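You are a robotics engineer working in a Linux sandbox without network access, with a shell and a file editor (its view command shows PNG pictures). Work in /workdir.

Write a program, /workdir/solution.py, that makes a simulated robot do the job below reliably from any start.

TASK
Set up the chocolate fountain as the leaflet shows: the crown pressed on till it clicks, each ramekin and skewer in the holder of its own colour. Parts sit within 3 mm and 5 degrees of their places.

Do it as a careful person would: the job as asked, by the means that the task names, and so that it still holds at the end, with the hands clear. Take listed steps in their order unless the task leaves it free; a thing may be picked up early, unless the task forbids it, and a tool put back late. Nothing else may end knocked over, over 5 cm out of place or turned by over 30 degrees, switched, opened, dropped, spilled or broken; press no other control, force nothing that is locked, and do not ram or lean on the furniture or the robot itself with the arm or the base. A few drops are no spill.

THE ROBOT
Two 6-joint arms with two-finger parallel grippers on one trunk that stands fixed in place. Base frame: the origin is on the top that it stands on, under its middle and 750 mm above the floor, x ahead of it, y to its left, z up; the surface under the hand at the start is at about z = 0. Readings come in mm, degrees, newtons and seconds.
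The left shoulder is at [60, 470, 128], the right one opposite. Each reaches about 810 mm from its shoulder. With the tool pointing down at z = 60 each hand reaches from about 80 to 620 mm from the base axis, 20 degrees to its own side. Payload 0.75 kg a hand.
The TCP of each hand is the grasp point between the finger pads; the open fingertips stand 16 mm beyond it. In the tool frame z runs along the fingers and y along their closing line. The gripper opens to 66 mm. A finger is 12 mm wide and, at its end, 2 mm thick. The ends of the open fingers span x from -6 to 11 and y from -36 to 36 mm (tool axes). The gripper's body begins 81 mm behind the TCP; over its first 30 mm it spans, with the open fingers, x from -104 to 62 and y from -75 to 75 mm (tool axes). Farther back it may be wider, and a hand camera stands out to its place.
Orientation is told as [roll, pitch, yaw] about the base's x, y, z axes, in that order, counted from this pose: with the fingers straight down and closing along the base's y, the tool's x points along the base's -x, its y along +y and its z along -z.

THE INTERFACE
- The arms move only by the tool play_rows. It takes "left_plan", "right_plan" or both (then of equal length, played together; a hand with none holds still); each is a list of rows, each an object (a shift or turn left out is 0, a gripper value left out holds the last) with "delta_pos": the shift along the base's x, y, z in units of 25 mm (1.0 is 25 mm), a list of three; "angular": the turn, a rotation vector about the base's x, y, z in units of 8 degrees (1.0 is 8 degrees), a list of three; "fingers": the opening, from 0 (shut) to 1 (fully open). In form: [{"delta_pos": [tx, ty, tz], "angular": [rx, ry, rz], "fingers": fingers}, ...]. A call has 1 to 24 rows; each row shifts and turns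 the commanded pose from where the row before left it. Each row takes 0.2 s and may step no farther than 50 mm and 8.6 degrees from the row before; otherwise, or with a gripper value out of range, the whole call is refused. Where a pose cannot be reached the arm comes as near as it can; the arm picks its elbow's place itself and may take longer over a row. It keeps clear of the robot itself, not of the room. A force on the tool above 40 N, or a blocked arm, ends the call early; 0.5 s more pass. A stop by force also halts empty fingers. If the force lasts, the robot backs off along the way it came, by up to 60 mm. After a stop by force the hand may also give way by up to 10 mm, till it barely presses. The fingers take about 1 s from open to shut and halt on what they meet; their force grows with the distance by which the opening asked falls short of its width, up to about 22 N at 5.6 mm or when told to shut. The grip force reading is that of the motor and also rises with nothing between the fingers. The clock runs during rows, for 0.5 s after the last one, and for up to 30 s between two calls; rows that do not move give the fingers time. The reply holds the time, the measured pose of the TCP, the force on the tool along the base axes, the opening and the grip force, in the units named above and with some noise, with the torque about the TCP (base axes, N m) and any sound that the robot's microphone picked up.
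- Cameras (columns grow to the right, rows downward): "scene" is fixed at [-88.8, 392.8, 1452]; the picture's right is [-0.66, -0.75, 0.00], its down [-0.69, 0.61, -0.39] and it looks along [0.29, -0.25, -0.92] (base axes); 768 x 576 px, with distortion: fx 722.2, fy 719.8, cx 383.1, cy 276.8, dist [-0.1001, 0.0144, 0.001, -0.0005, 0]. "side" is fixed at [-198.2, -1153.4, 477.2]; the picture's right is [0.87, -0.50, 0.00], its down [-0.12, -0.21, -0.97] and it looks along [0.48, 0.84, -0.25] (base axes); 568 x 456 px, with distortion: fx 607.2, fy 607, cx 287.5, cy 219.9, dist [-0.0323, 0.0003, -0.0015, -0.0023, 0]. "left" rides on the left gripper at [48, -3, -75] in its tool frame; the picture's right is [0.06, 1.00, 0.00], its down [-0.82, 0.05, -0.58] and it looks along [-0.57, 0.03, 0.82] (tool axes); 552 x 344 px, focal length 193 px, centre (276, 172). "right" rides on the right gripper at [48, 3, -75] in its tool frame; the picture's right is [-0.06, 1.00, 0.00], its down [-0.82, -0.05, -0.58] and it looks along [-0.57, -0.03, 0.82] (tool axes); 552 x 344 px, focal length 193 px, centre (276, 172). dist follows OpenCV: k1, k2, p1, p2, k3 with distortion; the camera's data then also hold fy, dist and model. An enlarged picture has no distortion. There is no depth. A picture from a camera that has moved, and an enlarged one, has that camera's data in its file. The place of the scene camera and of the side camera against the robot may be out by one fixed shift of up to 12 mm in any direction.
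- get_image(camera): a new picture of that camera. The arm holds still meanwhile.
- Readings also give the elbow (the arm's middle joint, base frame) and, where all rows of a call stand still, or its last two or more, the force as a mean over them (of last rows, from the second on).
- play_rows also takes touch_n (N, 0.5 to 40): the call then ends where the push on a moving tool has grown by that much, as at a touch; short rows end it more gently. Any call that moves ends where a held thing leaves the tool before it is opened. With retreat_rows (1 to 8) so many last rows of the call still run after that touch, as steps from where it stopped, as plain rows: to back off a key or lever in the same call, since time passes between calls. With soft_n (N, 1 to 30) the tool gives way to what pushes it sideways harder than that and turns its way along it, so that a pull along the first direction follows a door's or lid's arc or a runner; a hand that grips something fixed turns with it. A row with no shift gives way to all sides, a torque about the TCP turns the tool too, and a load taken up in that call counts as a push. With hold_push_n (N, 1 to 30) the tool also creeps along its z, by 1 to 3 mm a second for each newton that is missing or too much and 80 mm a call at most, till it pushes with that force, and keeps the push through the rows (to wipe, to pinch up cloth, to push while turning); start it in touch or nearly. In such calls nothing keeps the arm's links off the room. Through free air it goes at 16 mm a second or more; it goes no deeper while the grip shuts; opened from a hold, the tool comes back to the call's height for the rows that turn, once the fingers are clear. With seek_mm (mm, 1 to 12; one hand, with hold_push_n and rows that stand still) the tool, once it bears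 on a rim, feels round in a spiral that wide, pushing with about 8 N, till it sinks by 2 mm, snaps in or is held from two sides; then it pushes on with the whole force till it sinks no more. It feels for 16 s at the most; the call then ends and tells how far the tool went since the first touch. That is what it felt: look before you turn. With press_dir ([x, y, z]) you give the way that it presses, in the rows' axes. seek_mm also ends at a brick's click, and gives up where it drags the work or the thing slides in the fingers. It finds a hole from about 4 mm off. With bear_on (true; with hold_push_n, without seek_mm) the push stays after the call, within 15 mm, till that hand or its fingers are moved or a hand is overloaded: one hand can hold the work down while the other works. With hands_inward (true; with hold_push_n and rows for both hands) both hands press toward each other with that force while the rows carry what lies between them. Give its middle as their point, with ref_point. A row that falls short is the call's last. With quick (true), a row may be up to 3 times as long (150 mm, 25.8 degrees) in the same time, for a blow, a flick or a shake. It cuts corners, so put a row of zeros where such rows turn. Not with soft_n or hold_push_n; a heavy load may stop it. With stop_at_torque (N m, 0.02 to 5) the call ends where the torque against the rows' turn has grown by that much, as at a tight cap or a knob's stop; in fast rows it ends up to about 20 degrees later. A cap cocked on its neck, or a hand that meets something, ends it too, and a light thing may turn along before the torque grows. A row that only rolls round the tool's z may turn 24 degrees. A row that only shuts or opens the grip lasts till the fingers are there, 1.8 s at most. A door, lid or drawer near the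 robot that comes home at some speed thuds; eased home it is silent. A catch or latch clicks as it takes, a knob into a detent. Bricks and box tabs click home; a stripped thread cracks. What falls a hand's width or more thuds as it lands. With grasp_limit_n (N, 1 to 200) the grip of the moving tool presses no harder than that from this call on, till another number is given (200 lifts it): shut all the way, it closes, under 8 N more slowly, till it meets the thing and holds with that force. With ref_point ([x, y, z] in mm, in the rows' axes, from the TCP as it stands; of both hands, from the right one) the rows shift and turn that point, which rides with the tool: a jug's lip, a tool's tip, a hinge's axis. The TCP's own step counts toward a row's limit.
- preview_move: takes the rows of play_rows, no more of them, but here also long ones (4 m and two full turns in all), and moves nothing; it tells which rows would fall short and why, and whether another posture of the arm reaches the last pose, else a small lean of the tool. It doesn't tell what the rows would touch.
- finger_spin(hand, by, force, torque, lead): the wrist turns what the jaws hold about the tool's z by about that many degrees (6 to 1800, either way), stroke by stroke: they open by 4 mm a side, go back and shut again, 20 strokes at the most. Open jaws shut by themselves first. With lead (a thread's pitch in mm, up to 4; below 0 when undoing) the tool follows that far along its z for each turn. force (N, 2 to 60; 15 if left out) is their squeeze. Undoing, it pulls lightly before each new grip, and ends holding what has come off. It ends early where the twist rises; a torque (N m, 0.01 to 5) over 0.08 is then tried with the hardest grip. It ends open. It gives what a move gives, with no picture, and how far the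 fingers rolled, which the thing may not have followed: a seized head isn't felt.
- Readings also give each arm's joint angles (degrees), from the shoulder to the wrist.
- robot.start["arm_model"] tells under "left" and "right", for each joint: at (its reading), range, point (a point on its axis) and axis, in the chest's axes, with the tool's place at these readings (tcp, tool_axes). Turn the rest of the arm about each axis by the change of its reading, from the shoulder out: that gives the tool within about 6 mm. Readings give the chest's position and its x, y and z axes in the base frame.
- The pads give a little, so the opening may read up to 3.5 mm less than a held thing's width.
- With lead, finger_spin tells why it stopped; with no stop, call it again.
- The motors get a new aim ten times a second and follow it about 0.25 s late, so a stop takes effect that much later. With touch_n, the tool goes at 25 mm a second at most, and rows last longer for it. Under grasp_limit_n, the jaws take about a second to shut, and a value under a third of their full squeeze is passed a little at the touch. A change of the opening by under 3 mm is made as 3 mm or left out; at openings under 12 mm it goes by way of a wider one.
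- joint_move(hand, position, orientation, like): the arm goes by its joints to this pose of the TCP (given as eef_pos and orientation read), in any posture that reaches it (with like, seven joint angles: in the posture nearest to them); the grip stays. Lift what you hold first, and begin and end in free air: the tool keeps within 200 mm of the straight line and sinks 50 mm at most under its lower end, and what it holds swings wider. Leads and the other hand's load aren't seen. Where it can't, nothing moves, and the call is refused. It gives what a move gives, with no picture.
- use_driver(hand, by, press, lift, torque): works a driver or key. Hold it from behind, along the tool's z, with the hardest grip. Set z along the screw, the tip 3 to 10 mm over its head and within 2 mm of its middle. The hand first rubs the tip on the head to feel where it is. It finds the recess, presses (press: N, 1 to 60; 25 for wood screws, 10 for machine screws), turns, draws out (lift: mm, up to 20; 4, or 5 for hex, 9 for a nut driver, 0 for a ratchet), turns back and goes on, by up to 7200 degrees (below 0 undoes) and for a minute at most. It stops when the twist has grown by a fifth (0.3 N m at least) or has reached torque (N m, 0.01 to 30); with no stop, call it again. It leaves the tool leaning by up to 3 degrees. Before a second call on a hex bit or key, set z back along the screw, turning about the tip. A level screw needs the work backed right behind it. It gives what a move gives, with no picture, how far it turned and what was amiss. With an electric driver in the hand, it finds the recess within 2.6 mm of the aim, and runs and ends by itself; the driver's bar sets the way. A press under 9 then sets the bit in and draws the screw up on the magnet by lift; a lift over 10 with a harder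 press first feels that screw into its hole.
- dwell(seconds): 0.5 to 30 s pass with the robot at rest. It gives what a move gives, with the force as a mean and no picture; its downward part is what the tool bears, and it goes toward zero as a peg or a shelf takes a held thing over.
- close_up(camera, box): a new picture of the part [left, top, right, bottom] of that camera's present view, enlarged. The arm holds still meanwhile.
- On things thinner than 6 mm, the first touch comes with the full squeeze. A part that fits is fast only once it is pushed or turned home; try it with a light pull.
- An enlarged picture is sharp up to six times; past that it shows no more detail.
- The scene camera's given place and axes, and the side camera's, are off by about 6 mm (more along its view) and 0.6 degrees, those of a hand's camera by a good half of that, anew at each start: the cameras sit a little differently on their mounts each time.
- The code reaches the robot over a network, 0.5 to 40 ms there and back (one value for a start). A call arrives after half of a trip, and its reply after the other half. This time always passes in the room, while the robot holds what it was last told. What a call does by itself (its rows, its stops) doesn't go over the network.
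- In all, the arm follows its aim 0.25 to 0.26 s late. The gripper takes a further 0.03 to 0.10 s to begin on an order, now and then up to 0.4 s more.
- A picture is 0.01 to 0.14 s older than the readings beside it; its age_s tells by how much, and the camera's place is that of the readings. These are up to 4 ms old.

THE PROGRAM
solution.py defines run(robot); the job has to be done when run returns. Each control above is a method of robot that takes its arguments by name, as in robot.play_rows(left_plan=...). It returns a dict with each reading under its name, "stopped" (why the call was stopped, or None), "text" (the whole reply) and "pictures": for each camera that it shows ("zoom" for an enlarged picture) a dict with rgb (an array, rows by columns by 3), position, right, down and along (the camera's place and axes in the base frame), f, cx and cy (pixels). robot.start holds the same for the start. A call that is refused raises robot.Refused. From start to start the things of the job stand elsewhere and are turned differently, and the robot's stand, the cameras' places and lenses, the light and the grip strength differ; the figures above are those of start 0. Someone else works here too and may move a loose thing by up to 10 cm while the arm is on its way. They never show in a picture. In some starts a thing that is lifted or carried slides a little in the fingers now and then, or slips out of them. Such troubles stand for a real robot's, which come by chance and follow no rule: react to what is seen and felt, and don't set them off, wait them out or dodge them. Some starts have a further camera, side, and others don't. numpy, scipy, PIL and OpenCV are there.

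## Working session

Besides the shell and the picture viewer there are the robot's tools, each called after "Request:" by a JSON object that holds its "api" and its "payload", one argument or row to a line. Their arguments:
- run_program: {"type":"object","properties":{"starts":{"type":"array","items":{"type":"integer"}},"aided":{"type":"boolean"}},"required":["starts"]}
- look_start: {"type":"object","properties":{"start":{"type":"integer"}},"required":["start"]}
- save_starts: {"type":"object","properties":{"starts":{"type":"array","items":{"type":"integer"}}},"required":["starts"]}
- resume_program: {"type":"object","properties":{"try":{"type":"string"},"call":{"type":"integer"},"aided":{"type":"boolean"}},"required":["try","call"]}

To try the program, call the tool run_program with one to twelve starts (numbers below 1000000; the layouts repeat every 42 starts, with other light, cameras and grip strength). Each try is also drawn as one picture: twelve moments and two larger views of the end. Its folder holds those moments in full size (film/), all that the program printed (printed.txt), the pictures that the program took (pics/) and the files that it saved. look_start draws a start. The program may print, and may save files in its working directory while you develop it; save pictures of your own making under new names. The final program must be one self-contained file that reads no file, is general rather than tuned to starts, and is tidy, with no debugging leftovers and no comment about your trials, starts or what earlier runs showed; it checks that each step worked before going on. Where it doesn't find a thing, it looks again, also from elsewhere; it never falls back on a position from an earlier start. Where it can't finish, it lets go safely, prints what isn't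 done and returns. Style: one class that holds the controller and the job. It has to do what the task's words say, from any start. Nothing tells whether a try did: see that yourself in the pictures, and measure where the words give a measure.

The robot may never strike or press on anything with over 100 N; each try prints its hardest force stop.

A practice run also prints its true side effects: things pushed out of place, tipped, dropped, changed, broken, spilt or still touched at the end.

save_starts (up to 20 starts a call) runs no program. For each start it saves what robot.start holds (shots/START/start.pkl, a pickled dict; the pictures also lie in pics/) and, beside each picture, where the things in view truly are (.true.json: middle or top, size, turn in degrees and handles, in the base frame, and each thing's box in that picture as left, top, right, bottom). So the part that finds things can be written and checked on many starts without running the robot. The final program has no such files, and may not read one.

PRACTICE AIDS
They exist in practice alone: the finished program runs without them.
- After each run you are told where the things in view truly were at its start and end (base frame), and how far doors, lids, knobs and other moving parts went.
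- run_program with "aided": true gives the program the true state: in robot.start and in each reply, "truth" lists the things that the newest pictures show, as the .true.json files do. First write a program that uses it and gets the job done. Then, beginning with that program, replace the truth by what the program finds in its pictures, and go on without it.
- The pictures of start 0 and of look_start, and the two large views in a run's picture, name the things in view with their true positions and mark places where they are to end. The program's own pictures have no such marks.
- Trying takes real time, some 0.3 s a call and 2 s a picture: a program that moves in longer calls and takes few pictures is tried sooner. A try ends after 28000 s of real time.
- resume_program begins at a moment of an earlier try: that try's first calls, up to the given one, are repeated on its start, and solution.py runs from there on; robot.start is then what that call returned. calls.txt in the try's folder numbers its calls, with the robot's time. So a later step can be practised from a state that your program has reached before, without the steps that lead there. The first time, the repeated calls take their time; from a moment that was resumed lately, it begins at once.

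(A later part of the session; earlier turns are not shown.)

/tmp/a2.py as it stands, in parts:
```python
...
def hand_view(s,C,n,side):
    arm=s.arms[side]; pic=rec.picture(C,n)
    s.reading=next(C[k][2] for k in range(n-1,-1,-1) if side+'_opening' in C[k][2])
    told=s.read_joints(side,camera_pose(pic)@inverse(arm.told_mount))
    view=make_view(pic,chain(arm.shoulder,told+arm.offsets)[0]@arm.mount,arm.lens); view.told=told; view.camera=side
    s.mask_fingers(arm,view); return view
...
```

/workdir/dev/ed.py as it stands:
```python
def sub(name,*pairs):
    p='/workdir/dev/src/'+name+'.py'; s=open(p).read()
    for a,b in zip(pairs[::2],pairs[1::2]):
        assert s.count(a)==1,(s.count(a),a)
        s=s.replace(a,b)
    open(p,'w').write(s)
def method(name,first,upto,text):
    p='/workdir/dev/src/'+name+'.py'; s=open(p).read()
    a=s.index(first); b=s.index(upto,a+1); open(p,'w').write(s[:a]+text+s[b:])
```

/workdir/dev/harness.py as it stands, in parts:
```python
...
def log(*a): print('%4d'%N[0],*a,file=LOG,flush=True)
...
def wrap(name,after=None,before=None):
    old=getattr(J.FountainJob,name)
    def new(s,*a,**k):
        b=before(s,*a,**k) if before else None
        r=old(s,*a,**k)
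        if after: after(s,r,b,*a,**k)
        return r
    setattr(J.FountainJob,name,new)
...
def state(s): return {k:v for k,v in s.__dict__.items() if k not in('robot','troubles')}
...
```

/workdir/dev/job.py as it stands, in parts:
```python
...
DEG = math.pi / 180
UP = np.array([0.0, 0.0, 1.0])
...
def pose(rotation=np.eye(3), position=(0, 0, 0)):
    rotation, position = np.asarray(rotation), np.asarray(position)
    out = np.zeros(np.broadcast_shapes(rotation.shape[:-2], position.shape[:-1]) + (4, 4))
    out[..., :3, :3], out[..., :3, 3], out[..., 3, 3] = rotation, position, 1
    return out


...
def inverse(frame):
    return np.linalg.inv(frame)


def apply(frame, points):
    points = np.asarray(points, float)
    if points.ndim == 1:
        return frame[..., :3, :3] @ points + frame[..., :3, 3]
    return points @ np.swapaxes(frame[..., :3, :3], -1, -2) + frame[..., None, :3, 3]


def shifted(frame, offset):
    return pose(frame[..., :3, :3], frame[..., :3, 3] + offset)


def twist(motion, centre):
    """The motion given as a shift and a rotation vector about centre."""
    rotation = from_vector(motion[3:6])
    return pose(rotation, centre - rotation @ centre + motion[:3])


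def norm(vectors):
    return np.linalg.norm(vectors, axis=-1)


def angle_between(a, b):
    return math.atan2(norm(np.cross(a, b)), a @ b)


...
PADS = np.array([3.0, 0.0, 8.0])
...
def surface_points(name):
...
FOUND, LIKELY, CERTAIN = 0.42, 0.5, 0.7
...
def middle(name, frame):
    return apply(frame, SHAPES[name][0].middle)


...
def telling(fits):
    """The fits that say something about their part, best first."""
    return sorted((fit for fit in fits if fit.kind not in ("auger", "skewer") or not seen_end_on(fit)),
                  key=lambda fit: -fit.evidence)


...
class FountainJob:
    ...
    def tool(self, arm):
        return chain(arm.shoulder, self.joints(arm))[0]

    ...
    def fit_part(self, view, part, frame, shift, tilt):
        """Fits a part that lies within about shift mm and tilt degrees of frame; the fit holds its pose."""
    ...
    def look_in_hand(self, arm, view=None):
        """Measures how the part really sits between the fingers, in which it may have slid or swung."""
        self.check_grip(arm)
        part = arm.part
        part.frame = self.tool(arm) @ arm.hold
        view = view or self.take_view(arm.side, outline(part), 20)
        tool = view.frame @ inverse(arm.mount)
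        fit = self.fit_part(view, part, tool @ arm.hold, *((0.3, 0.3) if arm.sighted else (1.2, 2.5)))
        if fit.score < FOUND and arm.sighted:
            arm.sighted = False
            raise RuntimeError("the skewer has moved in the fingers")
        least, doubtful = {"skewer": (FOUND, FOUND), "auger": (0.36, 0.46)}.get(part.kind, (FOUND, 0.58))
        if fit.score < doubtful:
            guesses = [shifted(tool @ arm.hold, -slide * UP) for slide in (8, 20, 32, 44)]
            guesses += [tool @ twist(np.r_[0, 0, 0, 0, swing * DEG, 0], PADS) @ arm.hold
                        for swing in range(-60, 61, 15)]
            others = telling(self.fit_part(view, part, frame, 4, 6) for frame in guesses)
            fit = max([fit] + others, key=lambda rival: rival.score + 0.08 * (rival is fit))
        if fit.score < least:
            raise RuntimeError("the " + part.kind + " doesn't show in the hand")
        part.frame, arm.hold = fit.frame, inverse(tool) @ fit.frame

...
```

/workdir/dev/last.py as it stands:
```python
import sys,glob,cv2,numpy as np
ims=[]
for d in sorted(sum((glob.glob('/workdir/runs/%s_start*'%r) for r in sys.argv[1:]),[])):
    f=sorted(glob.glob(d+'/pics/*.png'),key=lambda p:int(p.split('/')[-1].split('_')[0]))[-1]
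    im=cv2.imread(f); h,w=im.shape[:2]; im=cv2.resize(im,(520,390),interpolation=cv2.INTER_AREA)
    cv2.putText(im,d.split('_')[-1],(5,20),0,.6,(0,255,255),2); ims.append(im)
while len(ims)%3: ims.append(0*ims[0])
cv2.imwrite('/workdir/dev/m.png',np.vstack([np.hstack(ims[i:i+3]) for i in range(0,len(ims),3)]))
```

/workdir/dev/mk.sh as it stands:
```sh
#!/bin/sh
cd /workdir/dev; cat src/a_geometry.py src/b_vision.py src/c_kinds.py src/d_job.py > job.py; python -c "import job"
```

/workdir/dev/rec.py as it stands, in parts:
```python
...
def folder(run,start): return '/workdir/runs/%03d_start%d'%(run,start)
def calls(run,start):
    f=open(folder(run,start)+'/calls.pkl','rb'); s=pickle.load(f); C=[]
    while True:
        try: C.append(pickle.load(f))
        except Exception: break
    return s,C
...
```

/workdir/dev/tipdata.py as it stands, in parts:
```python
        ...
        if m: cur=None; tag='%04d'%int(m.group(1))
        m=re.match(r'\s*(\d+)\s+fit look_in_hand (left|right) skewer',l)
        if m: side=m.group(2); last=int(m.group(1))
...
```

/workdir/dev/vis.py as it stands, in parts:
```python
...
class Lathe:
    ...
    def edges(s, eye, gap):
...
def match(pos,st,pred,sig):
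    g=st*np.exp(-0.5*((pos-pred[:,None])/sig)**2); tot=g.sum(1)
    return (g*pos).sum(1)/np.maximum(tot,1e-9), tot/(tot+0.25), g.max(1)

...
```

```bash
cd /workdir/dev; cat > /tmp/a6.py <<'E'
import sys; sys.path.insert(0,'/workdir/dev'); sys.path.insert(0,'/tmp')
from a2 import *
lines=open('/tmp/doubt.txt').read().splitlines()
for line in lines[int(sys.argv[1])::2]:
    m=re.match(r'(\d+)_start(\d+)/: *(\d+) +(\w+) ([a-z ]+) ([\d.]+) n\d+ \[([^\]]*)\] t([\d.]+)',line).groups()
    run,start,n,side,kind=int(m[0]),int(m[1]),int(m[2]),m[3],m[4]
    if float(m[7])>10 or run<22: continue
    d=rec.folder(run,start)
    tags=sorted(int(f[-8:-4]) for f in glob.glob(d+'/state_????.pkl')); tag=max(t for t in tags if t<n)
    try: s=rec.state(run,start,'%04d'%tag); _,C=rec.calls(run,start)
    except Exception as e: print(line,e); continue
    part=next(p for p in s.parts if p.kind==kind and not p.placed); arm=s.arms[side]; arm.part=part
    view=hand_view(s,C,n,side); tool=view.frame@inverse(arm.mount); F=pose(position=np.array(m[6].split(),float)); part.frame=F; hold=inverse(tool)@F
    f0=s.fit_part(view,part,F,1.2,2.5)
    G=[shifted(F,-k*UP) for k in (8,20,32,44)]+[tool@twist(np.r_[0,0,0,0,w*DEG,0],PADS)@hold for w in range(-60,61,15)]
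    fs=[s.fit_part(view,part,g,4,6) for g in G]
    out=[(round(f.score,2),round(f.evidence,2),len(f.edges.points),round(float(angle_between(f.frame[:3,2],UP)/DEG)),round(float(norm(f.frame[:3,3]-F[:3,3]))),round(float(abs(apply(inverse(tool),middle(kind,f.frame))[1])))) for f in fs if norm(f.frame[:3,3]-f0.frame[:3,3])>3]
    out.sort(reverse=True)
    print(run,start,n,kind,m[5],'first %.2f n%d'%(f0.score,len(f0.edges.points)),out[:2],flush=True)
E
(python /tmp/a6.py 0 > /tmp/o0.txt & python /tmp/a6.py 1 > /tmp/o1.txt; wait); sort -k4 /tmp/o0.txt /tmp/o1.txt | cut -c1-150
```

```text
35 120 157 basin 0.55 first 0.54 n472 [(0.34, 0.34, 505, 4, 4, 1), (0.28, 0.28, 260, 23, 10, 2)]
35 120 163 basin 0.55 first 0.55 n471 [(0.3, 0.3, 437, 4, 5, 2), (0.29, 0.29, 517, 15, 3, 0)]
35 120 161 basin 0.55 first 0.55 n472 [(0.34, 0.34, 513, 4, 6, 1), (0.3, 0.3, 62, 57, 12, 5)]
35 120 155 basin 0.56 first 0.55 n472 [(0.32, 0.32, 52, 54, 10, 5), (0.28, 0.28, 516, 15, 3, 0)]
22 23 156 basin 0.56 first 0.67 n465 [(0.33, 0.33, 444, 7, 6, 1), (0.3, 0.3, 433, 13, 24, 1)]
30 92 168 basin 0.57 first 0.57 n476 [(0.31, 0.31, 472, 4, 8, 3), (0.28, 0.28, 463, 4, 4, 1)]
24 50 357 crown 0.53 first 0.52 n199 [(0.34, 0.34, 106, 32, 13, 1), (0.24, 0.24, 187, 47, 8, 0)]
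26 64 338 crown 0.53 first 0.52 n227 [(0.33, 0.33, 117, 35, 19, 0), (0.31, 0.3, 116, 34, 18, 1)]
33 110 364 crown 0.53 first 0.53 n232 [(0.26, 0.26, 118, 44, 18, 2), (0.25, 0.25, 113, 31, 15, 5)]
23 30 580 crown 0.54 first 0.52 n221 [(0.31, 0.31, 179, 16, 7, 5), (0.29, 0.29, 115, 32, 20, 2)]
31 98 342 crown 0.54 first 0.53 n238 [(0.32, 0.32, 218, 10, 7, 1), (0.27, 0.27, 117, 27, 10, 5)]
34 112 373 crown 0.55 first 0.53 n232 [(0.31, 0.31, 210, 11, 7, 4), (0.26, 0.26, 118, 34, 13, 9)]
32 102 367 crown 0.55 first 0.54 n211 [(0.35, 0.35, 113, 34, 17, 0), (0.3, 0.3, 114, 36, 17, 2)]
26 64 341 crown 0.55 first 0.54 n225 [(0.36, 0.35, 113, 35, 18, 0), (0.35, 0.35, 183, 38, 20, 2)]
33 106 340 crown 0.55 first 0.54 n250 [(0.32, 0.32, 222, 40, 20, 3), (0.3, 0.3, 133, 36, 19, 3)]
22 25 408 crown 0.55 first 0.55 n226 [(0.35, 0.34, 115, 37, 19, 2), (0.33, 0.32, 116, 36, 18, 1)]
24 50 361 crown 0.56 first 0.54 n200 [(0.35, 0.35, 111, 34, 15, 3), (0.31, 0.31, 157, 36, 16, 2)]
34 113 383 crown 0.56 first 0.55 n217 [(0.35, 0.35, 118, 36, 17, 1), (0.31, 0.31, 127, 37, 16, 4)]
31 98 346 crown 0.56 first 0.55 n240 [(0.35, 0.35, 219, 10, 9, 1), (0.28, 0.28, 120, 25, 7, 3)]
33 106 344 crown 0.56 first 0.55 n247 [(0.33, 0.33, 121, 40, 19, 0), (0.28, 0.28, 256, 0, 10, 1)]
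22 24 434 crown 0.56 first 0.56 n227 [(0.29, 0.29, 114, 33, 15, 9), (0.28, 0.28, 181, 50, 14, 0)]
33 110 368 crown 0.56 first 0.56 n231 [(0.37, 0.37, 215, 10, 7, 0), (0.3, 0.3, 122, 45, 15, 3)]
35 119 397 crown 0.56 first 0.57 n233 [(0.34, 0.34, 223, 10, 8, 1), (0.32, 0.32, 121, 35, 14, 8)]
28 70 375 crown 0.57 first 0.56 n204 [(0.37, 0.37, 196, 36, 20, 2), (0.36, 0.34, 115, 36, 19, 2)]
35 122 360 crown 0.57 first 0.56 n210 [(0.35, 0.35, 116, 35, 17, 2), (0.34, 0.33, 112, 33, 16, 1)]
32 102 371 crown 0.57 first 0.56 n213 [(0.39, 0.34, 113, 35, 18, 0), (0.36, 0.35, 112, 35, 18, 3)]
23 30 586 crown 0.57 first 0.56 n223 [(0.38, 0.35, 188, 38, 20, 2), (0.33, 0.33, 115, 37, 20, 0)]
22 24 439 crown 0.57 first 0.56 n225 [(0.27, 0.27, 110, 30, 6, 2), (0.24, 0.24, 166, 61, 14, 0)]
22 25 412 crown 0.57 first 0.56 n225 [(0.4, 0.37, 116, 37, 18, 2), (0.35, 0.35, 114, 33, 17, 0)]
28 70 371 crown 0.57 first 0.57 n204 [(0.34, 0.33, 107, 34, 19, 1), (0.26, 0.26, 184, 50, 10, 0)]
35 117 352 crown 0.57 first 0.57 n209 [(0.31, 0.31, 100, 18, 8, 11), (0.28, 0.28, 195, 39, 19, 2)]
34 113 388 crown 0.57 first 0.57 n221 [(0.35, 0.35, 115, 35, 18, 1), (0.35, 0.35, 114, 35, 18, 1)]
31 99 254 large tier 0.53 first 0.41 n252 [(0.27, 0.27, 97, 64, 28, 4), (0.26, 0.26, 249, 12, 15, 1)]
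35 119 141 ramekin 0.19 first 0.17 n72 [(0.56, 0.56, 34, 29, 40, 9), (0.5, 0.5, 35, 33, 46, 7)]
35 119 139 ramekin 0.54 first 0.53 n40 [(0.77, 0.77, 70, 0, 56, 4), (0.35, 0.35, 81, 1, 36, 6)]
24 50 148 ramekin 0.55 first 0.54 n101 [(0.45, 0.45, 92, 2, 46, 1), (0.42, 0.42, 100, 7, 42, 1)]
24 50 146 ramekin 0.56 first 0.53 n112 [(0.47, 0.47, 98, 1, 55, 1), (0.37, 0.37, 106, 29, 10, 0)]
26 80 105 ramekin 0.57 first 0.58 n130 [(0.4, 0.4, 74, 51, 12, 3), (0.38, 0.38, 148, 21, 15, 2)]
28 81 256 tower 0.23 first 0.27 n199 [(0.66, 0.66, 219, 2, 24, 1), (0.66, 0.66, 215, 2, 24, 1)]
32 105 239 tower 0.32 first 0.27 n189 [(0.73, 0.73, 203, 2, 25, 2), (0.72, 0.72, 205, 2, 25, 2)]
32 104 214 tower 0.56 first 0.55 n216 [(0.38, 0.38, 56, 77, 95, 6), (0.37, 0.37, 237, 7, 7, 1)]
```

```bash
cd /workdir/dev; cat > /tmp/e3.py <<'E'
import sys; sys.path.insert(0,'/workdir/dev')
from ed import *
sub('d_job','''        least, doubtful = {"skewer": (FOUND, FOUND), "auger": (0.36, 0.46)}.get(part.kind, (FOUND, 0.58))
        if fit.score < doubtful:
            guesses = [shifted(tool @ arm.hold, -slide * UP) for slide in (8, 20, 32, 44)]
            guesses += [tool @ twist(np.r_[0, 0, 0, 0, swing * DEG, 0], PADS) @ arm.hold
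                        for swing in range(-60, 61, 15)]
            others = telling(self.fit_part(view, part, frame, 4, 6) for frame in guesses)
            fit = max([fit] + others, key=lambda rival: rival.score + 0.08 * (rival is fit))
        if fit.score < least:
''','''        if fit.score < 0.58 and not arm.sighted:
            lost = fit.score < FOUND + 0.05
            guesses = [shifted(tool @ arm.hold, -slide * UP)
                       for slide in range(8, 45 if part.kind == "tower" else 21 if lost else 9, 12)]
            guesses += [tool @ twist(np.r_[0, 0, 0, 0, swing * DEG, 0], PADS) @ arm.hold
                        for swing in (range(-60, 61, 15) if lost else [0])]
            rivals = telling(self.fit_part(view, part, frame, 4, 6) for frame in guesses)
            fit = max([fit] + rivals, key=lambda rival: rival.score + 0.08 * (rival is fit))
        if fit.score < (0.36 if part.kind == "auger" else FOUND):
''')
E
python /tmp/e3.py && ./mk.sh; grep -H 'fit look_in_hand' ../runs/03[0-5]*/log.txt | grep 'skewer' | awk '{for(i=1;i<=NF;i++) if ($i ~ /^n[0-9]+$/) {if ($(i-1)<0.6) print}}' | cut -c9-150 | sed 's/log.txt//; s/fit look_in_hand//'
```

```text
030_start88/: 461     right skewer 0.59 n79 [396.6 -84.7  75.8] t0.2 moved [-0.1 -0.1 -0.2] 0.1deg
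030_start88/: 469     right skewer 0.57 n72 [397.1 -82.2  62.6] t0.4 moved [-0.3  0.2 -0. ] 0.3deg
030_start88/: 494     right skewer 0.56 n60 [ 455.3 -345.3   67.5] t2.8 moved [-0.3  1.  -0.2] 1.1deg
030_start89/: 676     right skewer 0.56 n80 [366.5 -50.3  76.7] t0.2 moved [-0.3  0.2 -0.1] 0.4deg
030_start89/: 684     right skewer 0.51 n74 [367.1 -49.2  61.9] t0.4 moved [-0.1  0.3 -0. ] 0.2deg
030_start90/: 463     right skewer 0.56 n84 [448.7 -87.8  59.7] t0.1 moved [-0.1 -0.1 -0. ] 0.1deg
030_start90/: 540     right skewer 0.56 n92 [407.  -99.2  75.9] t0.4 moved [-0.1 -0.1 -0.2] 0.5deg
030_start90/: 545     right skewer 0.59 n85 [388.6 -89.2  73.8] t2.1 moved [-0.1  0.1 -0.1] 0.3deg
030_start90/: 548     right skewer 0.57 n86 [ 407.3 -100.    61. ] t0.3 moved [ 0.1 -0.2 -0. ] 0.2deg
030_start91/: 479     right skewer 0.59 n72 [433.4 -71.8  74.3] t0.3 moved [ 0.2 -0.1  0. ] 0.2deg
030_start91/: 552     right skewer 0.54 n82 [402.2 -97.9  76.6] t1.0 moved [-0.6 -0.6 -0.1] 1.0deg
030_start91/: 560     right skewer 0.52 n73 [404.1 -98.   59.9] t0.5 moved [ 0.  -0.1 -0. ] 0.2deg
030_start92/: 464     left skewer 0.59 n77 [431.9 156.2  60.5] t0.3 moved [ 0.1 -0.2 -0.1] 0.1deg
030_start92/: 513     right skewer 0.59 n72 [379.1 -24.4  75.7] t1.3 moved [ 0.1  0.  -0.1] 0.1deg
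030_start92/: 610     right skewer 0.50 n71 [354.6 -45.2  60.8] t0.1 moved [ 0.   0.1 -0. ] 0.1deg
030_start93/: 584     right skewer 0.52 n79 [308.3 -42.7  75.5] t4.7 moved [ 1.7  3.1 -1.1] 4.5deg
030_start93/: 591     right skewer 0.48 n79 [324.9 -62.2  74.1] t0.1 moved [ 0.3 -0.   0.1] 0.2deg
030_start93/: 594     right skewer 0.51 n79 [305.9 -49.9  62.5] t0.3 moved [-0.2  0.1 -0. ] 0.0deg
031_start94/: 556     right skewer 0.57 n73 [396.  -39.5  60.2] t0.2 moved [-0.1  0.  -0. ] 0.1deg
031_start94/: 635     right skewer 0.54 n75 [351.6 -49.5  61. ] t0.2 moved [-0.1 -0.  -0. ] 0.1deg
031_start95/: 410     right skewer 0.56 n73 [424.2 -96.5  77.3] t0.2 moved [-0.1 -0.3 -0. ] 0.2deg
031_start95/: 490     right skewer 0.56 n72 [ 387.7 -123.6   73.9] t0.4 moved [ 0.2  0.  -0. ] 0.1deg
031_start95/: 542     left skewer 0.55 n76 [400.4  79.7  65.8] t0.3 moved [ 0.1 -0.1 -0. ] 0.2deg
031_start95/: 567     right skewer 0.59 n81 [ 360.7 -147.1   76.6] t0.8 moved [ 0.4 -0.1 -0.1] 0.7deg
031_start95/: 572     right skewer 0.59 n74 [ 339.8 -138.6   73.8] t2.6 moved [-0.3  0.3 -0.1] 0.5deg
031_start95/: 575     right skewer 0.51 n75 [ 360.1 -147.6   61.3] t0.3 moved [ 0.2 -0.1 -0.1] 0.1deg
031_start96/: 572     right skewer 0.55 n73 [412.9 -93.3  61.7] t0.4 moved [ 0.1  0.  -0. ] 0.1deg
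031_start98/: 591     right skewer 0.49 n75 [ 405.1 -102.3   60.2] t0.0 moved [-0.   0.  -0.1] 0.1deg
031_start99/: 505     right skewer 0.56 n77 [395.1 -37.7  75.7] t0.0 moved [-0.   0.3 -0.4] 0.1deg
031_start99/: 597     right skewer 0.58 n74 [352.  -51.4  58.1] t0.1 moved [ 0.1 -0.  -0. ] 0.1deg
032_start100/: 560     right skewer 0.59 n78 [396.7 -40.8  78.2] t0.4 moved [-0.1  0.1 -0.5] 0.4deg
032_start100/: 568     right skewer 0.59 n74 [395.3 -39.2  62.4] t0.3 moved [-0.  0.  0.] 0.0deg
032_start100/: 650     right skewer 0.56 n75 [355.9 -50.6  60.7] t0.3 moved [-0.2  0.  -0. ] 0.1deg
032_start101/: 566     right skewer 0.57 n71 [331.3 -27.1  73.4] t0.0 moved [-0.  -0.1  0. ] 0.0deg
032_start101/: 618     left skewer 0.58 n83 [307.4 192.9  73.4] t0.6 moved [ 0.1 -0.  -0. ] 0.3deg
032_start101/: 626     left skewer 0.54 n80 [305.6 191.8  59.8] t0.5 moved [-0.  -0.1 -0.1] 0.0deg
032_start102/: 575     right skewer 0.58 n71 [351.8 -45.1  60.2] t0.3 moved [-0.1 -0.  -0.1] 0.2deg
032_start103/: 570     right skewer 0.54 n77 [401.2 -48.9  60. ] t0.3 moved [-0.1  0.2 -0. ] 0.1deg
032_start104/: 527     left skewer 0.59 n75 [386.  158.5  75.4] t2.6 moved [ 0.1 -0.1  0. ] 0.1deg
032_start104/: 653     right skewer 0.56 n73 [351.  -49.9  60.6] t0.4 moved [-0.2  0.3 -0.1] 0.3deg
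032_start105/: 580     right skewer 0.59 n73 [378.8 -72.   74. ] t0.5 moved [ 0.1  0.3 -0. ] 0.3deg
032_start105/: 583     right skewer 0.59 n73 [397.  -82.5  63.4] t0.5 moved [ 0.   0.1 -0. ] 0.1deg
033_start106/: 368     right skewer 0.52 n51 [ 463.9 -227.    70.5] t4.4 moved [ 0.8 -1.3  0.9] 2.3deg
033_start106/: 455     right skewer 0.59 n48 [ 464.4 -306.9   68.5] t5.4 moved [ 1.3 -1.5  0.4] 2.6deg
033_start106/: 508     right skewer 0.57 n83 [ 460.5 -267.8   64.7] t2.8 moved [ 0.2 -0.5 -0.8] 0.7deg
033_start106/: 510     right skewer 0.57 n82 [401.7 -37.4  75.5] t1.2 moved [-0.1 -0.3 -0.8] 1.2deg
033_start106/: 592     right skewer 0.57 n87 [359.4 -50.4  76.5] t0.3 moved [-0.  -0.5  0.2] 0.4deg
033_start106/: 600     right skewer 0.53 n83 [359.7 -50.7  61.1] t0.1 moved [ 0. -0.  0.] 0.0deg
033_start107/: 553     right skewer 0.55 n83 [ 407.2 -104.7   74.3] t0.9 moved [-0.5 -0.6 -0. ] 0.9deg
033_start107/: 561     right skewer 0.54 n76 [ 409.5 -102.4   61.7] t0.4 moved [ 0.2 -0.2 -0. ] 0.3deg
033_start108/: 573     right skewer 0.58 n71 [350.6 -58.6  59.3] t0.1 moved [ 0.1 -0.  -0. ] 0.1deg
033_start108/: 614     left skewer 0.55 n79 [348.4 182.4  75.4] t0.9 moved [ 0.4 -0.2 -0.1] 0.9deg
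033_start108/: 622     left skewer 0.53 n74 [348.2 180.9  61.7] t0.2 moved [-0.1  0.   0. ] 0.1deg
033_start110/: 445     right skewer 0.57 n76 [435.6 -32.5  75. ] t0.2 moved [-0.  -0.1 -0. ] 0.0deg
033_start110/: 527     right skewer 0.57 n72 [400.9 -55.7  73.8] t0.5 moved [-0.  -0.1 -0. ] 0.1deg
033_start110/: 598     right skewer 0.56 n78 [ 463.1 -217.1   66.7] t0.8 moved [0.1 1.2 0.6] 1.0deg
033_start110/: 605     right skewer 0.57 n70 [356.  -66.1  74.9] t0.2 moved [0.1 0.1 0. ] 0.2deg
033_start110/: 608     right skewer 0.49 n70 [369.2 -78.   59.3] t0.5 moved [-0.2  0.1 -0. ] 0.2deg
033_start111/: 565     right skewer 0.55 n81 [438.6 -94.5  77. ] t0.8 moved [-0.3 -0.3 -0.2] 0.8deg
033_start111/: 573     right skewer 0.55 n73 [439.9 -93.2  60.9] t0.1 moved [ 0.1 -0.1 -0. ] 0.2deg
033_start111/: 654     right skewer 0.55 n72 [ 397.3 -104.3   60. ] t0.2 moved [ 0.   0.  -0.1] 0.0deg
033_start111/: 702     left skewer 0.55 n79 [395.1 134.2  60.8] t0.1 moved [-0.2  0.1  0. ] 0.1deg
034_start109/: 561     right skewer 0.54 n75 [353.8 -49.   59.3] t0.3 moved [ 0.  -0.  -0.1] 0.1deg
034_start112/: 403     right skewer 0.55 n88 [ 450.  -103.3   65.1] t3.6 moved [2.  0.1 0.6] 0.1deg
034_start112/: 410     right skewer 0.58 n85 [411.9   0.8  74.3] t0.7 moved [ 0.2  0.  -0. ] 0.2deg
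034_start112/: 490     right skewer 0.55 n91 [390.7 -38.3  76.8] t0.4 moved [ 0.1 -0.2 -0.5] 0.5deg
034_start112/: 495     right skewer 0.59 n84 [371.9 -28.9  69.8] t2.2 moved [ 0.1 -0.  -0.1] 0.1deg
034_start112/: 498     right skewer 0.54 n84 [389.8 -38.6  60.2] t0.1 moved [-0.  -0.1 -0.1] 0.1deg
034_start112/: 573     right skewer 0.57 n86 [327.7 -44.3  73.5] t2.8 moved [ 0.1  0.2 -0.2] 0.3deg
034_start112/: 576     right skewer 0.59 n86 [348.4 -49.1  60. ] t0.2 moved [ 0.1  0.  -0.1] 0.1deg
034_start113/: 553     right skewer 0.57 n83 [ 443.9 -259.1   65.1] t4.2 moved [-1.1  0.1 -0.7] 1.7deg
034_start113/: 555     right skewer 0.58 n84 [387.9 -37.5  78.4] t0.4 moved [-0.   0.5 -0.4] 0.4deg
034_start113/: 560     right skewer 0.59 n75 [374.1 -22.2  76.2] t0.6 moved [-0.  -0.1  0. ] 0.2deg
034_start113/: 632     right skewer 0.58 n80 [ 445.3 -179.    66.5] t2.2 moved [-0.6  0.9 -0.6] 0.9deg
034_start113/: 641     right skewer 0.58 n75 [365.2 -60.8  75.5] t0.6 moved [ 0.1 -0.  -0.1] 0.2deg
034_start113/: 644     right skewer 0.58 n75 [345.8 -45.7  61. ] t0.6 moved [-0.3  0.2 -0.1] 0.4deg
034_start114/: 414     left skewer 0.59 n74 [433.7 152.9  60.4] t0.2 moved [-0.2  0.  -0. ] 0.2deg
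034_start114/: 489     left skewer 0.52 n78 [397.5 175.1  74.3] t1.0 moved [ 0.7 -0.6 -0.3] 1.0deg
034_start114/: 494     left skewer 0.56 n76 [382.1 167.2  74.3] t2.3 moved [ 0.1 -0.2 -0. ] 0.1deg
034_start114/: 577     left skewer 0.54 n74 [355.9 190.1  61.4] t0.1 moved [-0.2 -0.1 -0.1] 0.1deg
034_start114/: 611     right skewer 0.56 n73 [355.5 -50.1  61.7] t0.1 moved [ 0.1  0.  -0.1] 0.0deg
034_start115/: 585     right skewer 0.59 n80 [ 500.1 -179.    67.8] t1.1 moved [0.1 0.9 0.4] 0.6deg
034_start115/: 587     right skewer 0.58 n81 [397.7 -42.9  74.3] t0.4 moved [-0.2 -0.   0.1] 0.2deg
034_start115/: 595     right skewer 0.42 n76 [400.5 -45.4  61.2] t0.3 moved [ 0.   0.3 -0. ] 0.2deg
035_start117/: 622     right skewer 0.55 n77 [358.3 -48.7  59.5] t0.3 moved [-0.1  0.2 -0. ] 0.2deg
035_start119/: 507     right skewer 0.59 n79 [ 512.2 -311.3   66.1] t1.9 moved [ 0.2 -0.1 -0.5] 0.3deg
035_start119/: 509     right skewer 0.54 n79 [454.7 -83.4  76.7] t0.2 moved [ 0.1 -0.  -0.2] 0.2deg
035_start119/: 517     right skewer 0.55 n73 [454.5 -82.   64.6] t0.4 moved [ 0.1  0.  -0. ] 0.1deg
035_start119/: 592     right skewer 0.52 n85 [412.5 -94.   76.7] t0.5 moved [-0.1  0.   0.5] 0.6deg
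035_start119/: 597     right skewer 0.52 n76 [394.  -84.4  74.1] t1.4 moved [ 0.2  0.1 -0. ] 0.2deg
035_start119/: 600     right skewer 0.56 n76 [413.2 -94.6  59.7] t0.4 moved [ 0.   0.1 -0.1] 0.2deg
035_start119/: 650     left skewer 0.57 n80 [410.1 143.4  60.3] t0.3 moved [ 0.  -0.1 -0.1] 0.1deg
035_start121/: 478     right skewer 0.57 n79 [ 491.9 -249.9   67.4] t1.2 moved [0.4 0.9 0.1] 0.6deg
035_start121/: 480     right skewer 0.56 n79 [429.6 -29.6  79.3] t0.2 moved [-0.9 -1.1  0.7] 0.9deg
035_start121/: 566     right skewer 0.53 n77 [388.  -44.1  75.7] t1.0 moved [-0.3 -0.6 -0.1] 1.1deg
035_start121/: 574     right skewer 0.54 n71 [388.3 -42.8  58.7] t0.0 moved [-0.  0. -0.] 0.0deg
035_start122/: 534     right skewer 0.58 n72 [401.1 -44.9  55.7] t0.3 moved [-0.2 -0.  -0. ] 0.1deg
035_start122/: 619     right skewer 0.51 n72 [359.  -55.4  58.7] t0.2 moved [-0.1  0.   0. ] 0.1deg
```

```bash
cd /workdir/dev; cat > /tmp/e4.py <<'E'
import sys; sys.path.insert(0,'/workdir/dev')
from ed import *
sub('d_job','''        if fit.score < 0.58 and not arm.sighted:
            lost = fit.score < FOUND + 0.05
            guesses = [shifted(tool @ arm.hold, -slide * UP)
                       for slide in range(8, 45 if part.kind == "tower" else 21 if lost else 9, 12)]
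            guesses += [tool @ twist(np.r_[0, 0, 0, 0, swing * DEG, 0], PADS) @ arm.hold
                        for swing in (range(-60, 61, 15) if lost else [0])]
''','''        if fit.score < (FOUND if part.kind == "skewer" else 0.58):
            slides, swings = ((8, 20), range(-60, 61, 15)) if fit.score < FOUND + 0.05 else ((8,), (0,))
            guesses = [shifted(tool @ arm.hold, -slide * UP)
                       for slide in ((8, 20, 32, 44) if part.kind == "tower" else slides)]
            guesses += [tool @ twist(np.r_[0, 0, 0, 0, swing * DEG, 0], PADS) @ arm.hold for swing in swings]
''')
E
python /tmp/e4.py && ./mk.sh; cat >> harness.py <<'E'
def b_lih(s,arm,view=None): return arm.hold.copy()
def a_lih(s,r,b,arm,view=None):
    k=arm.part.kind; d=J.norm(J.apply(b,J.surface_points(k))-J.apply(arm.hold,J.surface_points(k))).max() if k!='auger' else max(J.norm(J.apply(b,z*J.UP)-J.apply(arm.hold,z*J.UP)) for z in (0,142))
    if d>9: log('HOLD CHANGED',k,'%.0f mm'%d)
wrap('look_in_hand',a_lih,b_lih)
E
cat s.sh; sed -i 's/TROUBLE/TROUBLE\\|HOLD CH/' s.sh; cat s.sh; python -c "import harness"
```

```text
#!/bin/bash
# summary of runs: s.sh RUN [START...]
r=$1; shift
if [ $# = 0 ]; then ds=$(ls -d /workdir/runs/$(printf %03d $r)_*); else ds=$(for s in "$@"; do echo /workdir/runs/$(printf %03d $r)_start$s; done); fi
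for d in $ds; do echo "== $(basename $d): $(tail -1 $d/printed.txt | cut -c1-150)"; grep -a 'DROP\|TROUBLE\|STOP\|NOT SEATED\|LOST\|FOUND\|RELAY\|END\|Traceback\|stir' $d/log.txt | cut -c1-${W:-170} | awk '{k=$2$3$4$5$6$7; if(k!=p||$2=="stir")print; p=k}' | head -${H:-25}; done
#!/bin/bash
# summary of runs: s.sh RUN [START...]
r=$1; shift
if [ $# = 0 ]; then ds=$(ls -d /workdir/runs/$(printf %03d $r)_*); else ds=$(for s in "$@"; do echo /workdir/runs/$(printf %03d $r)_start$s; done); fi
for d in $ds; do echo "== $(basename $d): $(tail -1 $d/printed.txt | cut -c1-150)"; grep -a 'DROP\|TROUBLE\|HOLD CH\|STOP\|NOT SEATED\|LOST\|FOUND\|RELAY\|END\|Traceback\|stir' $d/log.txt | cut -c1-${W:-170} | awk '{k=$2$3$4$5$6$7; if(k!=p||$2=="stir")print; p=k}' | head -${H:-25}; done
```

Request:
{"api": "run_program", "payload": {
  "starts": [120,123,124,125,126,127]
}}

```text
start 120: the program ran to its end; ended at 842 s after 608 calls; force stops 0; side effects: none; picture: runs/036_start120/film.png
truly, at the start (base frame, mm): fountain base middle [347.0, 71.0, 54.0], turned -90.0 degrees; fountain basin middle [406.0, 308.0, 32.0], turned -90.0 degrees; auger middle [447.0, 443.0, 95.0], turned -90.0 degrees; fountain tower middle [360.0, -129.0, 77.0], turned -90.0 degrees; large tier middle [228.0, 434.0, 27.0], turned 130.0 degrees; medium tier middle [202.0, 279.0, 25.0], turned 105.0 degrees; small tier middle [308.0, -381.0, 18.0], turned 63.0 degrees; strawberry ramekin middle [158.0, -124.0, 27.0], turned 30.0 degrees; sponge ramekin middle [203.0, -231.0, 34.0], turned -85.0 degrees; marshmallow ramekin middle [206.0, -335.0, 34.0], turned 15.0 degrees; dipping skewer middle [455.0, -143.0, 88.0], turned -90.0 degrees; dipping skewer middle [452.0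, -302.0, 88.0], turned -90.0 degrees; dipping skewer middle [452.0, -224.0, 88.0], turned -90.0 degrees; dipping skewer middle [455.0, -108.0, 88.0], turned -90.0 degrees; dipping skewer middle [456.0, -261.0, 88.0], turned -90.0 degrees; dipping skewer middle [455.0, -186.0, 88.0], turned -90.0 degrees
truly, at the end (base frame, mm): fountain base middle [347.0, 71.0, 54.0], turned -90.0 degrees; fountain basin middle [346.0, 70.0, 98.0], turned -119.0 degrees; auger middle [347.0, 71.0, 153.0], turned -135.0 degrees; fountain tower middle [346.0, 70.0, 147.0], turned -94.0 degrees; large tier middle [346.0, 69.0, 136.0], turned -31.0 degrees; medium tier middle [345.0, 69.0, 165.0], turned 107.0 degrees; small tier middle [346.0, 70.0, 191.0], turned -147.0 degrees; strawberry ramekin middle [272.0, 145.0, 46.0], turned -137.0 degrees; sponge ramekin middle [242.0, 72.0, 46.0], turned -96.0 degrees; marshmallow ramekin middle [272.0, -1.0, 46.0], turned 35.0 degrees; dipping skewer middle [354.0, 192.0, 88.0], turned 8.0 degrees; dipping skewer middle [396.0, 183.0, 88.0], turned 28.0 degrees; dipping skewer middle [434.0, 158.0, 88.0], turned 40.0 degrees; dipping skewer middle [431.0, -11.0, 88.0], turned -121.0 degrees; dipping skewer middle [395.0, -37.0, 88.0], turned -71.0 degrees; dipping skewer middle [354.0, -46.0, 88.0], turned -61.0 degrees
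The fountain is set up.

start 123: the program ran to its end; ended at 818 s after 606 calls; force stops 0; side effects: none; picture: runs/036_start123/film.png
truly, at the start (base frame, mm): fountain base middle [347.0, 71.0, 54.0], turned -90.0 degrees; fountain basin middle [406.0, 308.0, 32.0], turned -90.0 degrees; auger middle [447.0, 443.0, 95.0], turned -90.0 degrees; fountain tower middle [370.0, -110.0, 77.0], turned 167.0 degrees; large tier middle [230.0, 467.0, 25.0], turned 49.0 degrees; medium tier middle [191.0, 280.0, 24.0], turned -179.0 degrees; small tier middle [360.0, -217.0, 24.0], turned -90.0 degrees; strawberry ramekin middle [177.0, -243.0, 28.0], turned 33.0 degrees; sponge ramekin middle [250.0, -150.0, 34.0], turned 52.0 degrees; marshmallow ramekin middle [246.0, -388.0, 27.0], turned 0.0 degrees; dipping skewer middle [455.0, -143.0, 88.0], turned -90.0 degrees; dipping skewer middle [452.0, -302.0, 88.0], turned -90.0 degrees; dipping skewer middle [452.0, -224.0, 88.0], turned -90.0 degrees; dipping skewer middle [455.0, -108.0, 88.0], turned -90.0 degrees; dipping skewer middle [456.0, -261.0, 88.0], turned -90.0 degrees; dipping skewer middle [455.0, -186.0, 88.0], turned -90.0 degrees
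truly, at the end (base frame, mm): fountain base middle [347.0, 71.0, 54.0], turned -90.0 degrees; fountain basin middle [346.0, 71.0, 98.0], turned -129.0 degrees; auger middle [347.0, 71.0, 153.0], turned -136.0 degrees; fountain tower middle [347.0, 71.0, 147.0], turned 176.0 degrees; large tier middle [347.0, 70.0, 136.0], turned -144.0 degrees; medium tier middle [346.0, 70.0, 165.0], turned -132.0 degrees; small tier middle [346.0, 70.0, 191.0], turned 20.0 degrees; strawberry ramekin middle [272.0, 144.0, 46.0], turned 122.0 degrees; sponge ramekin middle [242.0, 72.0, 46.0], turned 12.0 degrees; marshmallow ramekin middle [271.0, -1.0, 46.0], turned -125.0 degrees; dipping skewer middle [354.0, 192.0, 88.0], turned 7.0 degrees; dipping skewer middle [397.0, 181.0, 88.0], turned 20.0 degrees; dipping skewer middle [436.0, 157.0, 88.0], turned 42.0 degrees; dipping skewer middle [432.0, -14.0, 88.0], turned -120.0 degrees; dipping skewer middle [397.0, -39.0, 88.0], turned -70.0 degrees; dipping skewer middle [354.0, -50.0, 88.0], turned -82.0 degrees
The fountain is set up.

start 124: the program ran to its end; ended at 791 s after 584 calls; force stops 0; side effects: none; picture: runs/036_start124/film.png
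truly, at the start (base frame, mm): fountain base middle [314.0, 85.0, 54.0], turned 179.0 degrees; fountain basin middle [404.0, 319.0, 32.0], turned -90.0 degrees; auger middle [445.0, 454.0, 95.0], turned -90.0 degrees; fountain tower middle [329.0, -98.0, 77.0], turned 1.0 degrees; large tier middle [277.0, 505.0, 26.0], turned 78.0 degrees; medium tier middle [211.0, 319.0, 25.0], turned -8.0 degrees; small tier middle [357.0, -206.0, 24.0], turned -90.0 degrees; strawberry ramekin middle [241.0, -116.0, 34.0], turned 55.0 degrees; sponge ramekin middle [245.0, -213.0, 34.0], turned -103.0 degrees; marshmallow ramekin middle [264.0, -289.0, 34.0], turned -90.0 degrees; dipping skewer middle [451.0, -133.0, 88.0], turned -90.0 degrees; dipping skewer middle [448.0, -292.0, 88.0], turned -90.0 degrees; dipping skewer middle [449.0, -214.0, 88.0], turned -90.0 degrees; dipping skewer middle [452.0, -98.0, 88.0], turned -90.0 degrees; dipping skewer middle [452.0, -251.0, 88.0], turned -90.0 degrees; dipping skewer middle [451.0, -176.0, 88.0], turned -90.0 degrees
truly, at the end (base frame, mm): fountain base middle [314.0, 85.0, 54.0], turned 179.0 degrees; fountain basin middle [315.0, 86.0, 98.0], turned -131.0 degrees; auger middle [315.0, 85.0, 153.0], turned -156.0 degrees; fountain tower middle [316.0, 86.0, 147.0], turned 0.0 degrees; large tier middle [317.0, 85.0, 136.0], turned -2.0 degrees; medium tier middle [316.0, 86.0, 165.0], turned -18.0 degrees; small tier middle [316.0, 85.0, 191.0], turned -40.0 degrees; strawberry ramekin middle [389.0, 160.0, 46.0], turned 45.0 degrees; sponge ramekin middle [316.0, 189.0, 46.0], turned -144.0 degrees; marshmallow ramekin middle [242.0, 161.0, 46.0], turned 158.0 degrees; dipping skewer middle [431.0, 77.0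, 88.0], turned 32.0 degrees; dipping skewer middle [421.0, 31.0, 88.0], turned -72.0 degrees; dipping skewer middle [398.0, 0.0, 88.0], turned -122.0 degrees; dipping skewer middle [230.0, -2.0, 88.0], turned -62.0 degrees; dipping skewer middle [204.0, 32.0, 88.0], turned -51.0 degrees; dipping skewer middle [192.0, 77.0, 88.0], turned -52.0 degrees
The fountain is set up.

start 125: the program ran to its end; ended at 856 s after 643 calls; force stops 0; side effects: none; picture: runs/036_start125/film.png
truly, at the start (base frame, mm): fountain base middle [397.0, 21.0, 54.0], turned -90.0 degrees; fountain basin middle [456.0, 258.0, 32.0], turned -90.0 degrees; auger middle [497.0, 393.0, 95.0], turned -90.0 degrees; fountain tower middle [410.0, -179.0, 77.0], turned -90.0 degrees; large tier middle [292.0, 359.0, 27.0], turned -77.0 degrees; medium tier middle [305.0, 233.0, 25.0], turned -90.0 degrees; small tier middle [366.0, -301.0, 24.0], turned -144.0 degrees; strawberry ramekin middle [247.0, -202.0, 34.0], turned 174.0 degrees; sponge ramekin middle [331.0, -173.0, 34.0], turned 94.0 degrees; marshmallow ramekin middle [246.0, -356.0, 34.0], turned 22.0 degrees; dipping skewer middle [505.0, -194.0, 88.0], turned -90.0 degrees; dipping skewer middle [502.0, -352.0, 88.0], turned -90.0 degrees; dipping skewer middle [502.0, -274.0, 88.0], turned -90.0 degrees; dipping skewer middle [505.0, -158.0, 88.0], turned -90.0 degrees; dipping skewer middle [506.0, -312.0, 88.0], turned -90.0 degrees; dipping skewer middle [505.0, -236.0, 88.0], turned -90.0 degrees
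truly, at the end (base frame, mm): fountain base middle [397.0, 21.0, 54.0], turned -90.0 degrees; fountain basin middle [396.0, 22.0, 98.0], turned -109.0 degrees; auger middle [397.0, 21.0, 153.0], turned -130.0 degrees; fountain tower middle [397.0, 22.0, 147.0], turned 27.0 degrees; large tier middle [397.0, 21.0, 136.0], turned -87.0 degrees; medium tier middle [397.0, 22.0, 165.0], turned -121.0 degrees; small tier middle [397.0, 22.0, 191.0], turned -154.0 degrees; strawberry ramekin middle [321.0, 95.0, 46.0], turned 159.0 degrees; sponge ramekin middle [292.0, 22.0, 46.0], turned 94.0 degrees; marshmallow ramekin middle [322.0, -51.0, 46.0], turned 52.0 degrees; dipping skewer middle [408.0, 140.0, 88.0], turned 27.0 degrees; dipping skewer middle [449.0, 127.0, 88.0], turned 32.0 degrees; dipping skewer middle [486.0, 104.0, 88.0], turned 42.0 degrees; dipping skewer middle [484.0, -59.0, 88.0], turned -131.0 degrees; dipping skewer middle [449.0, -90.0, 88.0], turned -71.0 degrees; dipping skewer middle [407.0, -96.0, 88.0], turned -70.0 degrees
The fountain is set up.

start 126: the program ran to its end; ended at 863 s after 659 calls; force stops 0; side effects: none; picture: runs/036_start126/film.png
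truly, at the start (base frame, mm): fountain base middle [397.0, 71.0, 54.0], turned -90.0 degrees; fountain basin middle [456.0, 308.0, 32.0], turned -90.0 degrees; auger middle [497.0, 443.0, 95.0], turned -90.0 degrees; fountain tower middle [410.0, -129.0, 77.0], turned -90.0 degrees; large tier middle [332.0, 472.0, 27.0], turned 159.0 degrees; medium tier middle [295.0, 308.0, 25.0], turned -147.0 degrees; small tier middle [410.0, -217.0, 24.0], turned -90.0 degrees; strawberry ramekin middle [318.0, -124.0, 34.0], turned -90.0 degrees; sponge ramekin middle [226.0, -287.0, 28.0], turned 33.0 degrees; marshmallow ramekin middle [318.0, -300.0, 34.0], turned -90.0 degrees; dipping skewer middle [505.0, -143.0, 88.0], turned -90.0 degrees; dipping skewer middle [502.0, -302.0, 88.0], turned -90.0 degrees; dipping skewer middle [502.0, -224.0, 88.0], turned -90.0 degrees; dipping skewer middle [505.0, -108.0, 88.0], turned -90.0 degrees; dipping skewer middle [506.0, -262.0, 88.0], turned -90.0 degrees; dipping skewer middle [505.0, -186.0, 88.0], turned -90.0 degrees
truly, at the end (base frame, mm): fountain base middle [397.0, 71.0, 54.0], turned -90.0 degrees; fountain basin middle [397.0, 70.0, 98.0], turned -121.0 degrees; auger middle [397.0, 71.0, 153.0], turned -131.0 degrees; fountain tower middle [397.0, 70.0, 147.0], turned -93.0 degrees; large tier middle [397.0, 69.0, 136.0], turned 109.0 degrees; medium tier middle [397.0, 69.0, 165.0], turned -179.0 degrees; small tier middle [397.0, 69.0, 191.0], turned 28.0 degrees; strawberry ramekin middle [321.0, 144.0, 46.0], turned -71.0 degrees; sponge ramekin middle [292.0, 71.0, 46.0], turned -50.0 degrees; marshmallow ramekin middle [322.0, -1.0, 46.0], turned -72.0 degrees; dipping skewer middle [405.0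, 192.0, 88.0], turned 20.0 degrees; dipping skewer middle [446.0, 182.0, 88.0], turned 27.0 degrees; dipping skewer middle [481.0, 154.0, 88.0], turned 29.0 degrees; dipping skewer middle [481.0, -15.0, 88.0], turned -120.0 degrees; dipping skewer middle [450.0, -39.0, 88.0], turned -70.0 degrees; dipping skewer middle [408.0, -48.0, 88.0], turned -71.0 degrees
The fountain is set up.

start 127: the program ran to its end; ended at 865 s after 639 calls; force stops 0; side effects: none; picture: runs/036_start127/film.png
truly, at the start (base frame, mm): fountain base middle [347.0, 71.0, 54.0], turned -90.0 degrees; fountain basin middle [406.0, 308.0, 32.0], turned -90.0 degrees; auger middle [447.0, 443.0, 95.0], turned -90.0 degrees; fountain tower middle [316.0, -127.0, 77.0], turned 89.0 degrees; large tier middle [305.0, 482.0, 27.0], turned -173.0 degrees; medium tier middle [240.0, 334.0, 25.0], turned 140.0 degrees; small tier middle [345.0, -217.0, 24.0], turned 1.0 degrees; strawberry ramekin middle [177.0, -259.0, 28.0], turned -11.0 degrees; sponge ramekin middle [177.0, -352.0, 28.0], turned -164.0 degrees; marshmallow ramekin middle [268.0, -300.0, 34.0], turned -90.0 degrees; dipping skewer middle [455.0, -143.0, 88.0], turned -90.0 degrees; dipping skewer middle [452.0, -302.0, 88.0], turned -90.0 degrees; dipping skewer middle [452.0, -224.0, 88.0], turned -90.0 degrees; dipping skewer middle [455.0, -108.0, 88.0], turned -90.0 degrees; dipping skewer middle [456.0, -261.0, 88.0], turned -90.0 degrees; dipping skewer middle [455.0, -186.0, 88.0], turned -90.0 degrees
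truly, at the end (base frame, mm): fountain base middle [347.0, 71.0, 54.0], turned -90.0 degrees; fountain basin middle [349.0, 71.0, 98.0], turned -109.0 degrees; auger middle [348.0, 71.0, 153.0], turned -131.0 degrees; fountain tower middle [349.0, 71.0, 147.0], turned 111.0 degrees; large tier middle [350.0, 70.0, 136.0], turned 138.0 degrees; medium tier middle [350.0, 70.0, 165.0], turned 130.0 degrees; small tier middle [349.0, 70.0, 191.0], turned 49.0 degrees; strawberry ramekin middle [272.0, 144.0, 46.0], turned -150.0 degrees; sponge ramekin middle [243.0, 71.0, 46.0], turned -24.0 degrees; marshmallow ramekin middle [272.0, -2.0, 46.0], turned -60.0 degrees; dipping skewer middle [353.0, 190.0, 88.0], turned 6.0 degrees; dipping skewer middle [395.0, 180.0, 88.0], turned 29.0 degrees; dipping skewer middle [431.0, 156.0, 88.0], turned 41.0 degrees; dipping skewer middle [431.0, -14.0, 88.0], turned -120.0 degrees; dipping skewer middle [398.0, -35.0, 88.0], turned -69.0 degrees; dipping skewer middle [356.0, -47.0, 88.0], turned -71.0 degrees
The fountain is set up.
```

```bash
cd /workdir/dev; ./s.sh 36 | grep -v ' stir \|LOST' | cut -c1-170; python last.py 036
```

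```text
== 036_start120: The fountain is set up.
 608 END 1068s cpu 79s mem 604MB
== 036_start123: The fountain is set up.
 606 END 1079s cpu 71s mem 615MB
== 036_start124: The fountain is set up.
 584 END 1038s cpu 67s mem 558MB
== 036_start125: The fountain is set up.
  80 STOP stopped in row 7 (right hand): the held thing left the tool; the commanded pose is now the measured one
  80 TROUBLE RuntimeError('the arm was stopped: stopped in row 7 (right hand): the held thing left the tool; the commanded pose is now the measured one') < install place 
  91 FOUND ramekin [ 202.3 -122.1   -0.1] t0.3 0
 643 END 1086s cpu 77s mem 576MB
== 036_start126: The fountain is set up.
 290 TROUBLE RuntimeError('the medium tier is not where it was') < install fetch close_in aim_at
 299 FOUND medium tier [370.7 354.6  12.1] t0.4 None
 659 END 1128s cpu 77s mem 566MB
== 036_start127: The fountain is set up.
 639 END 1177s cpu 71s mem 562MB
```

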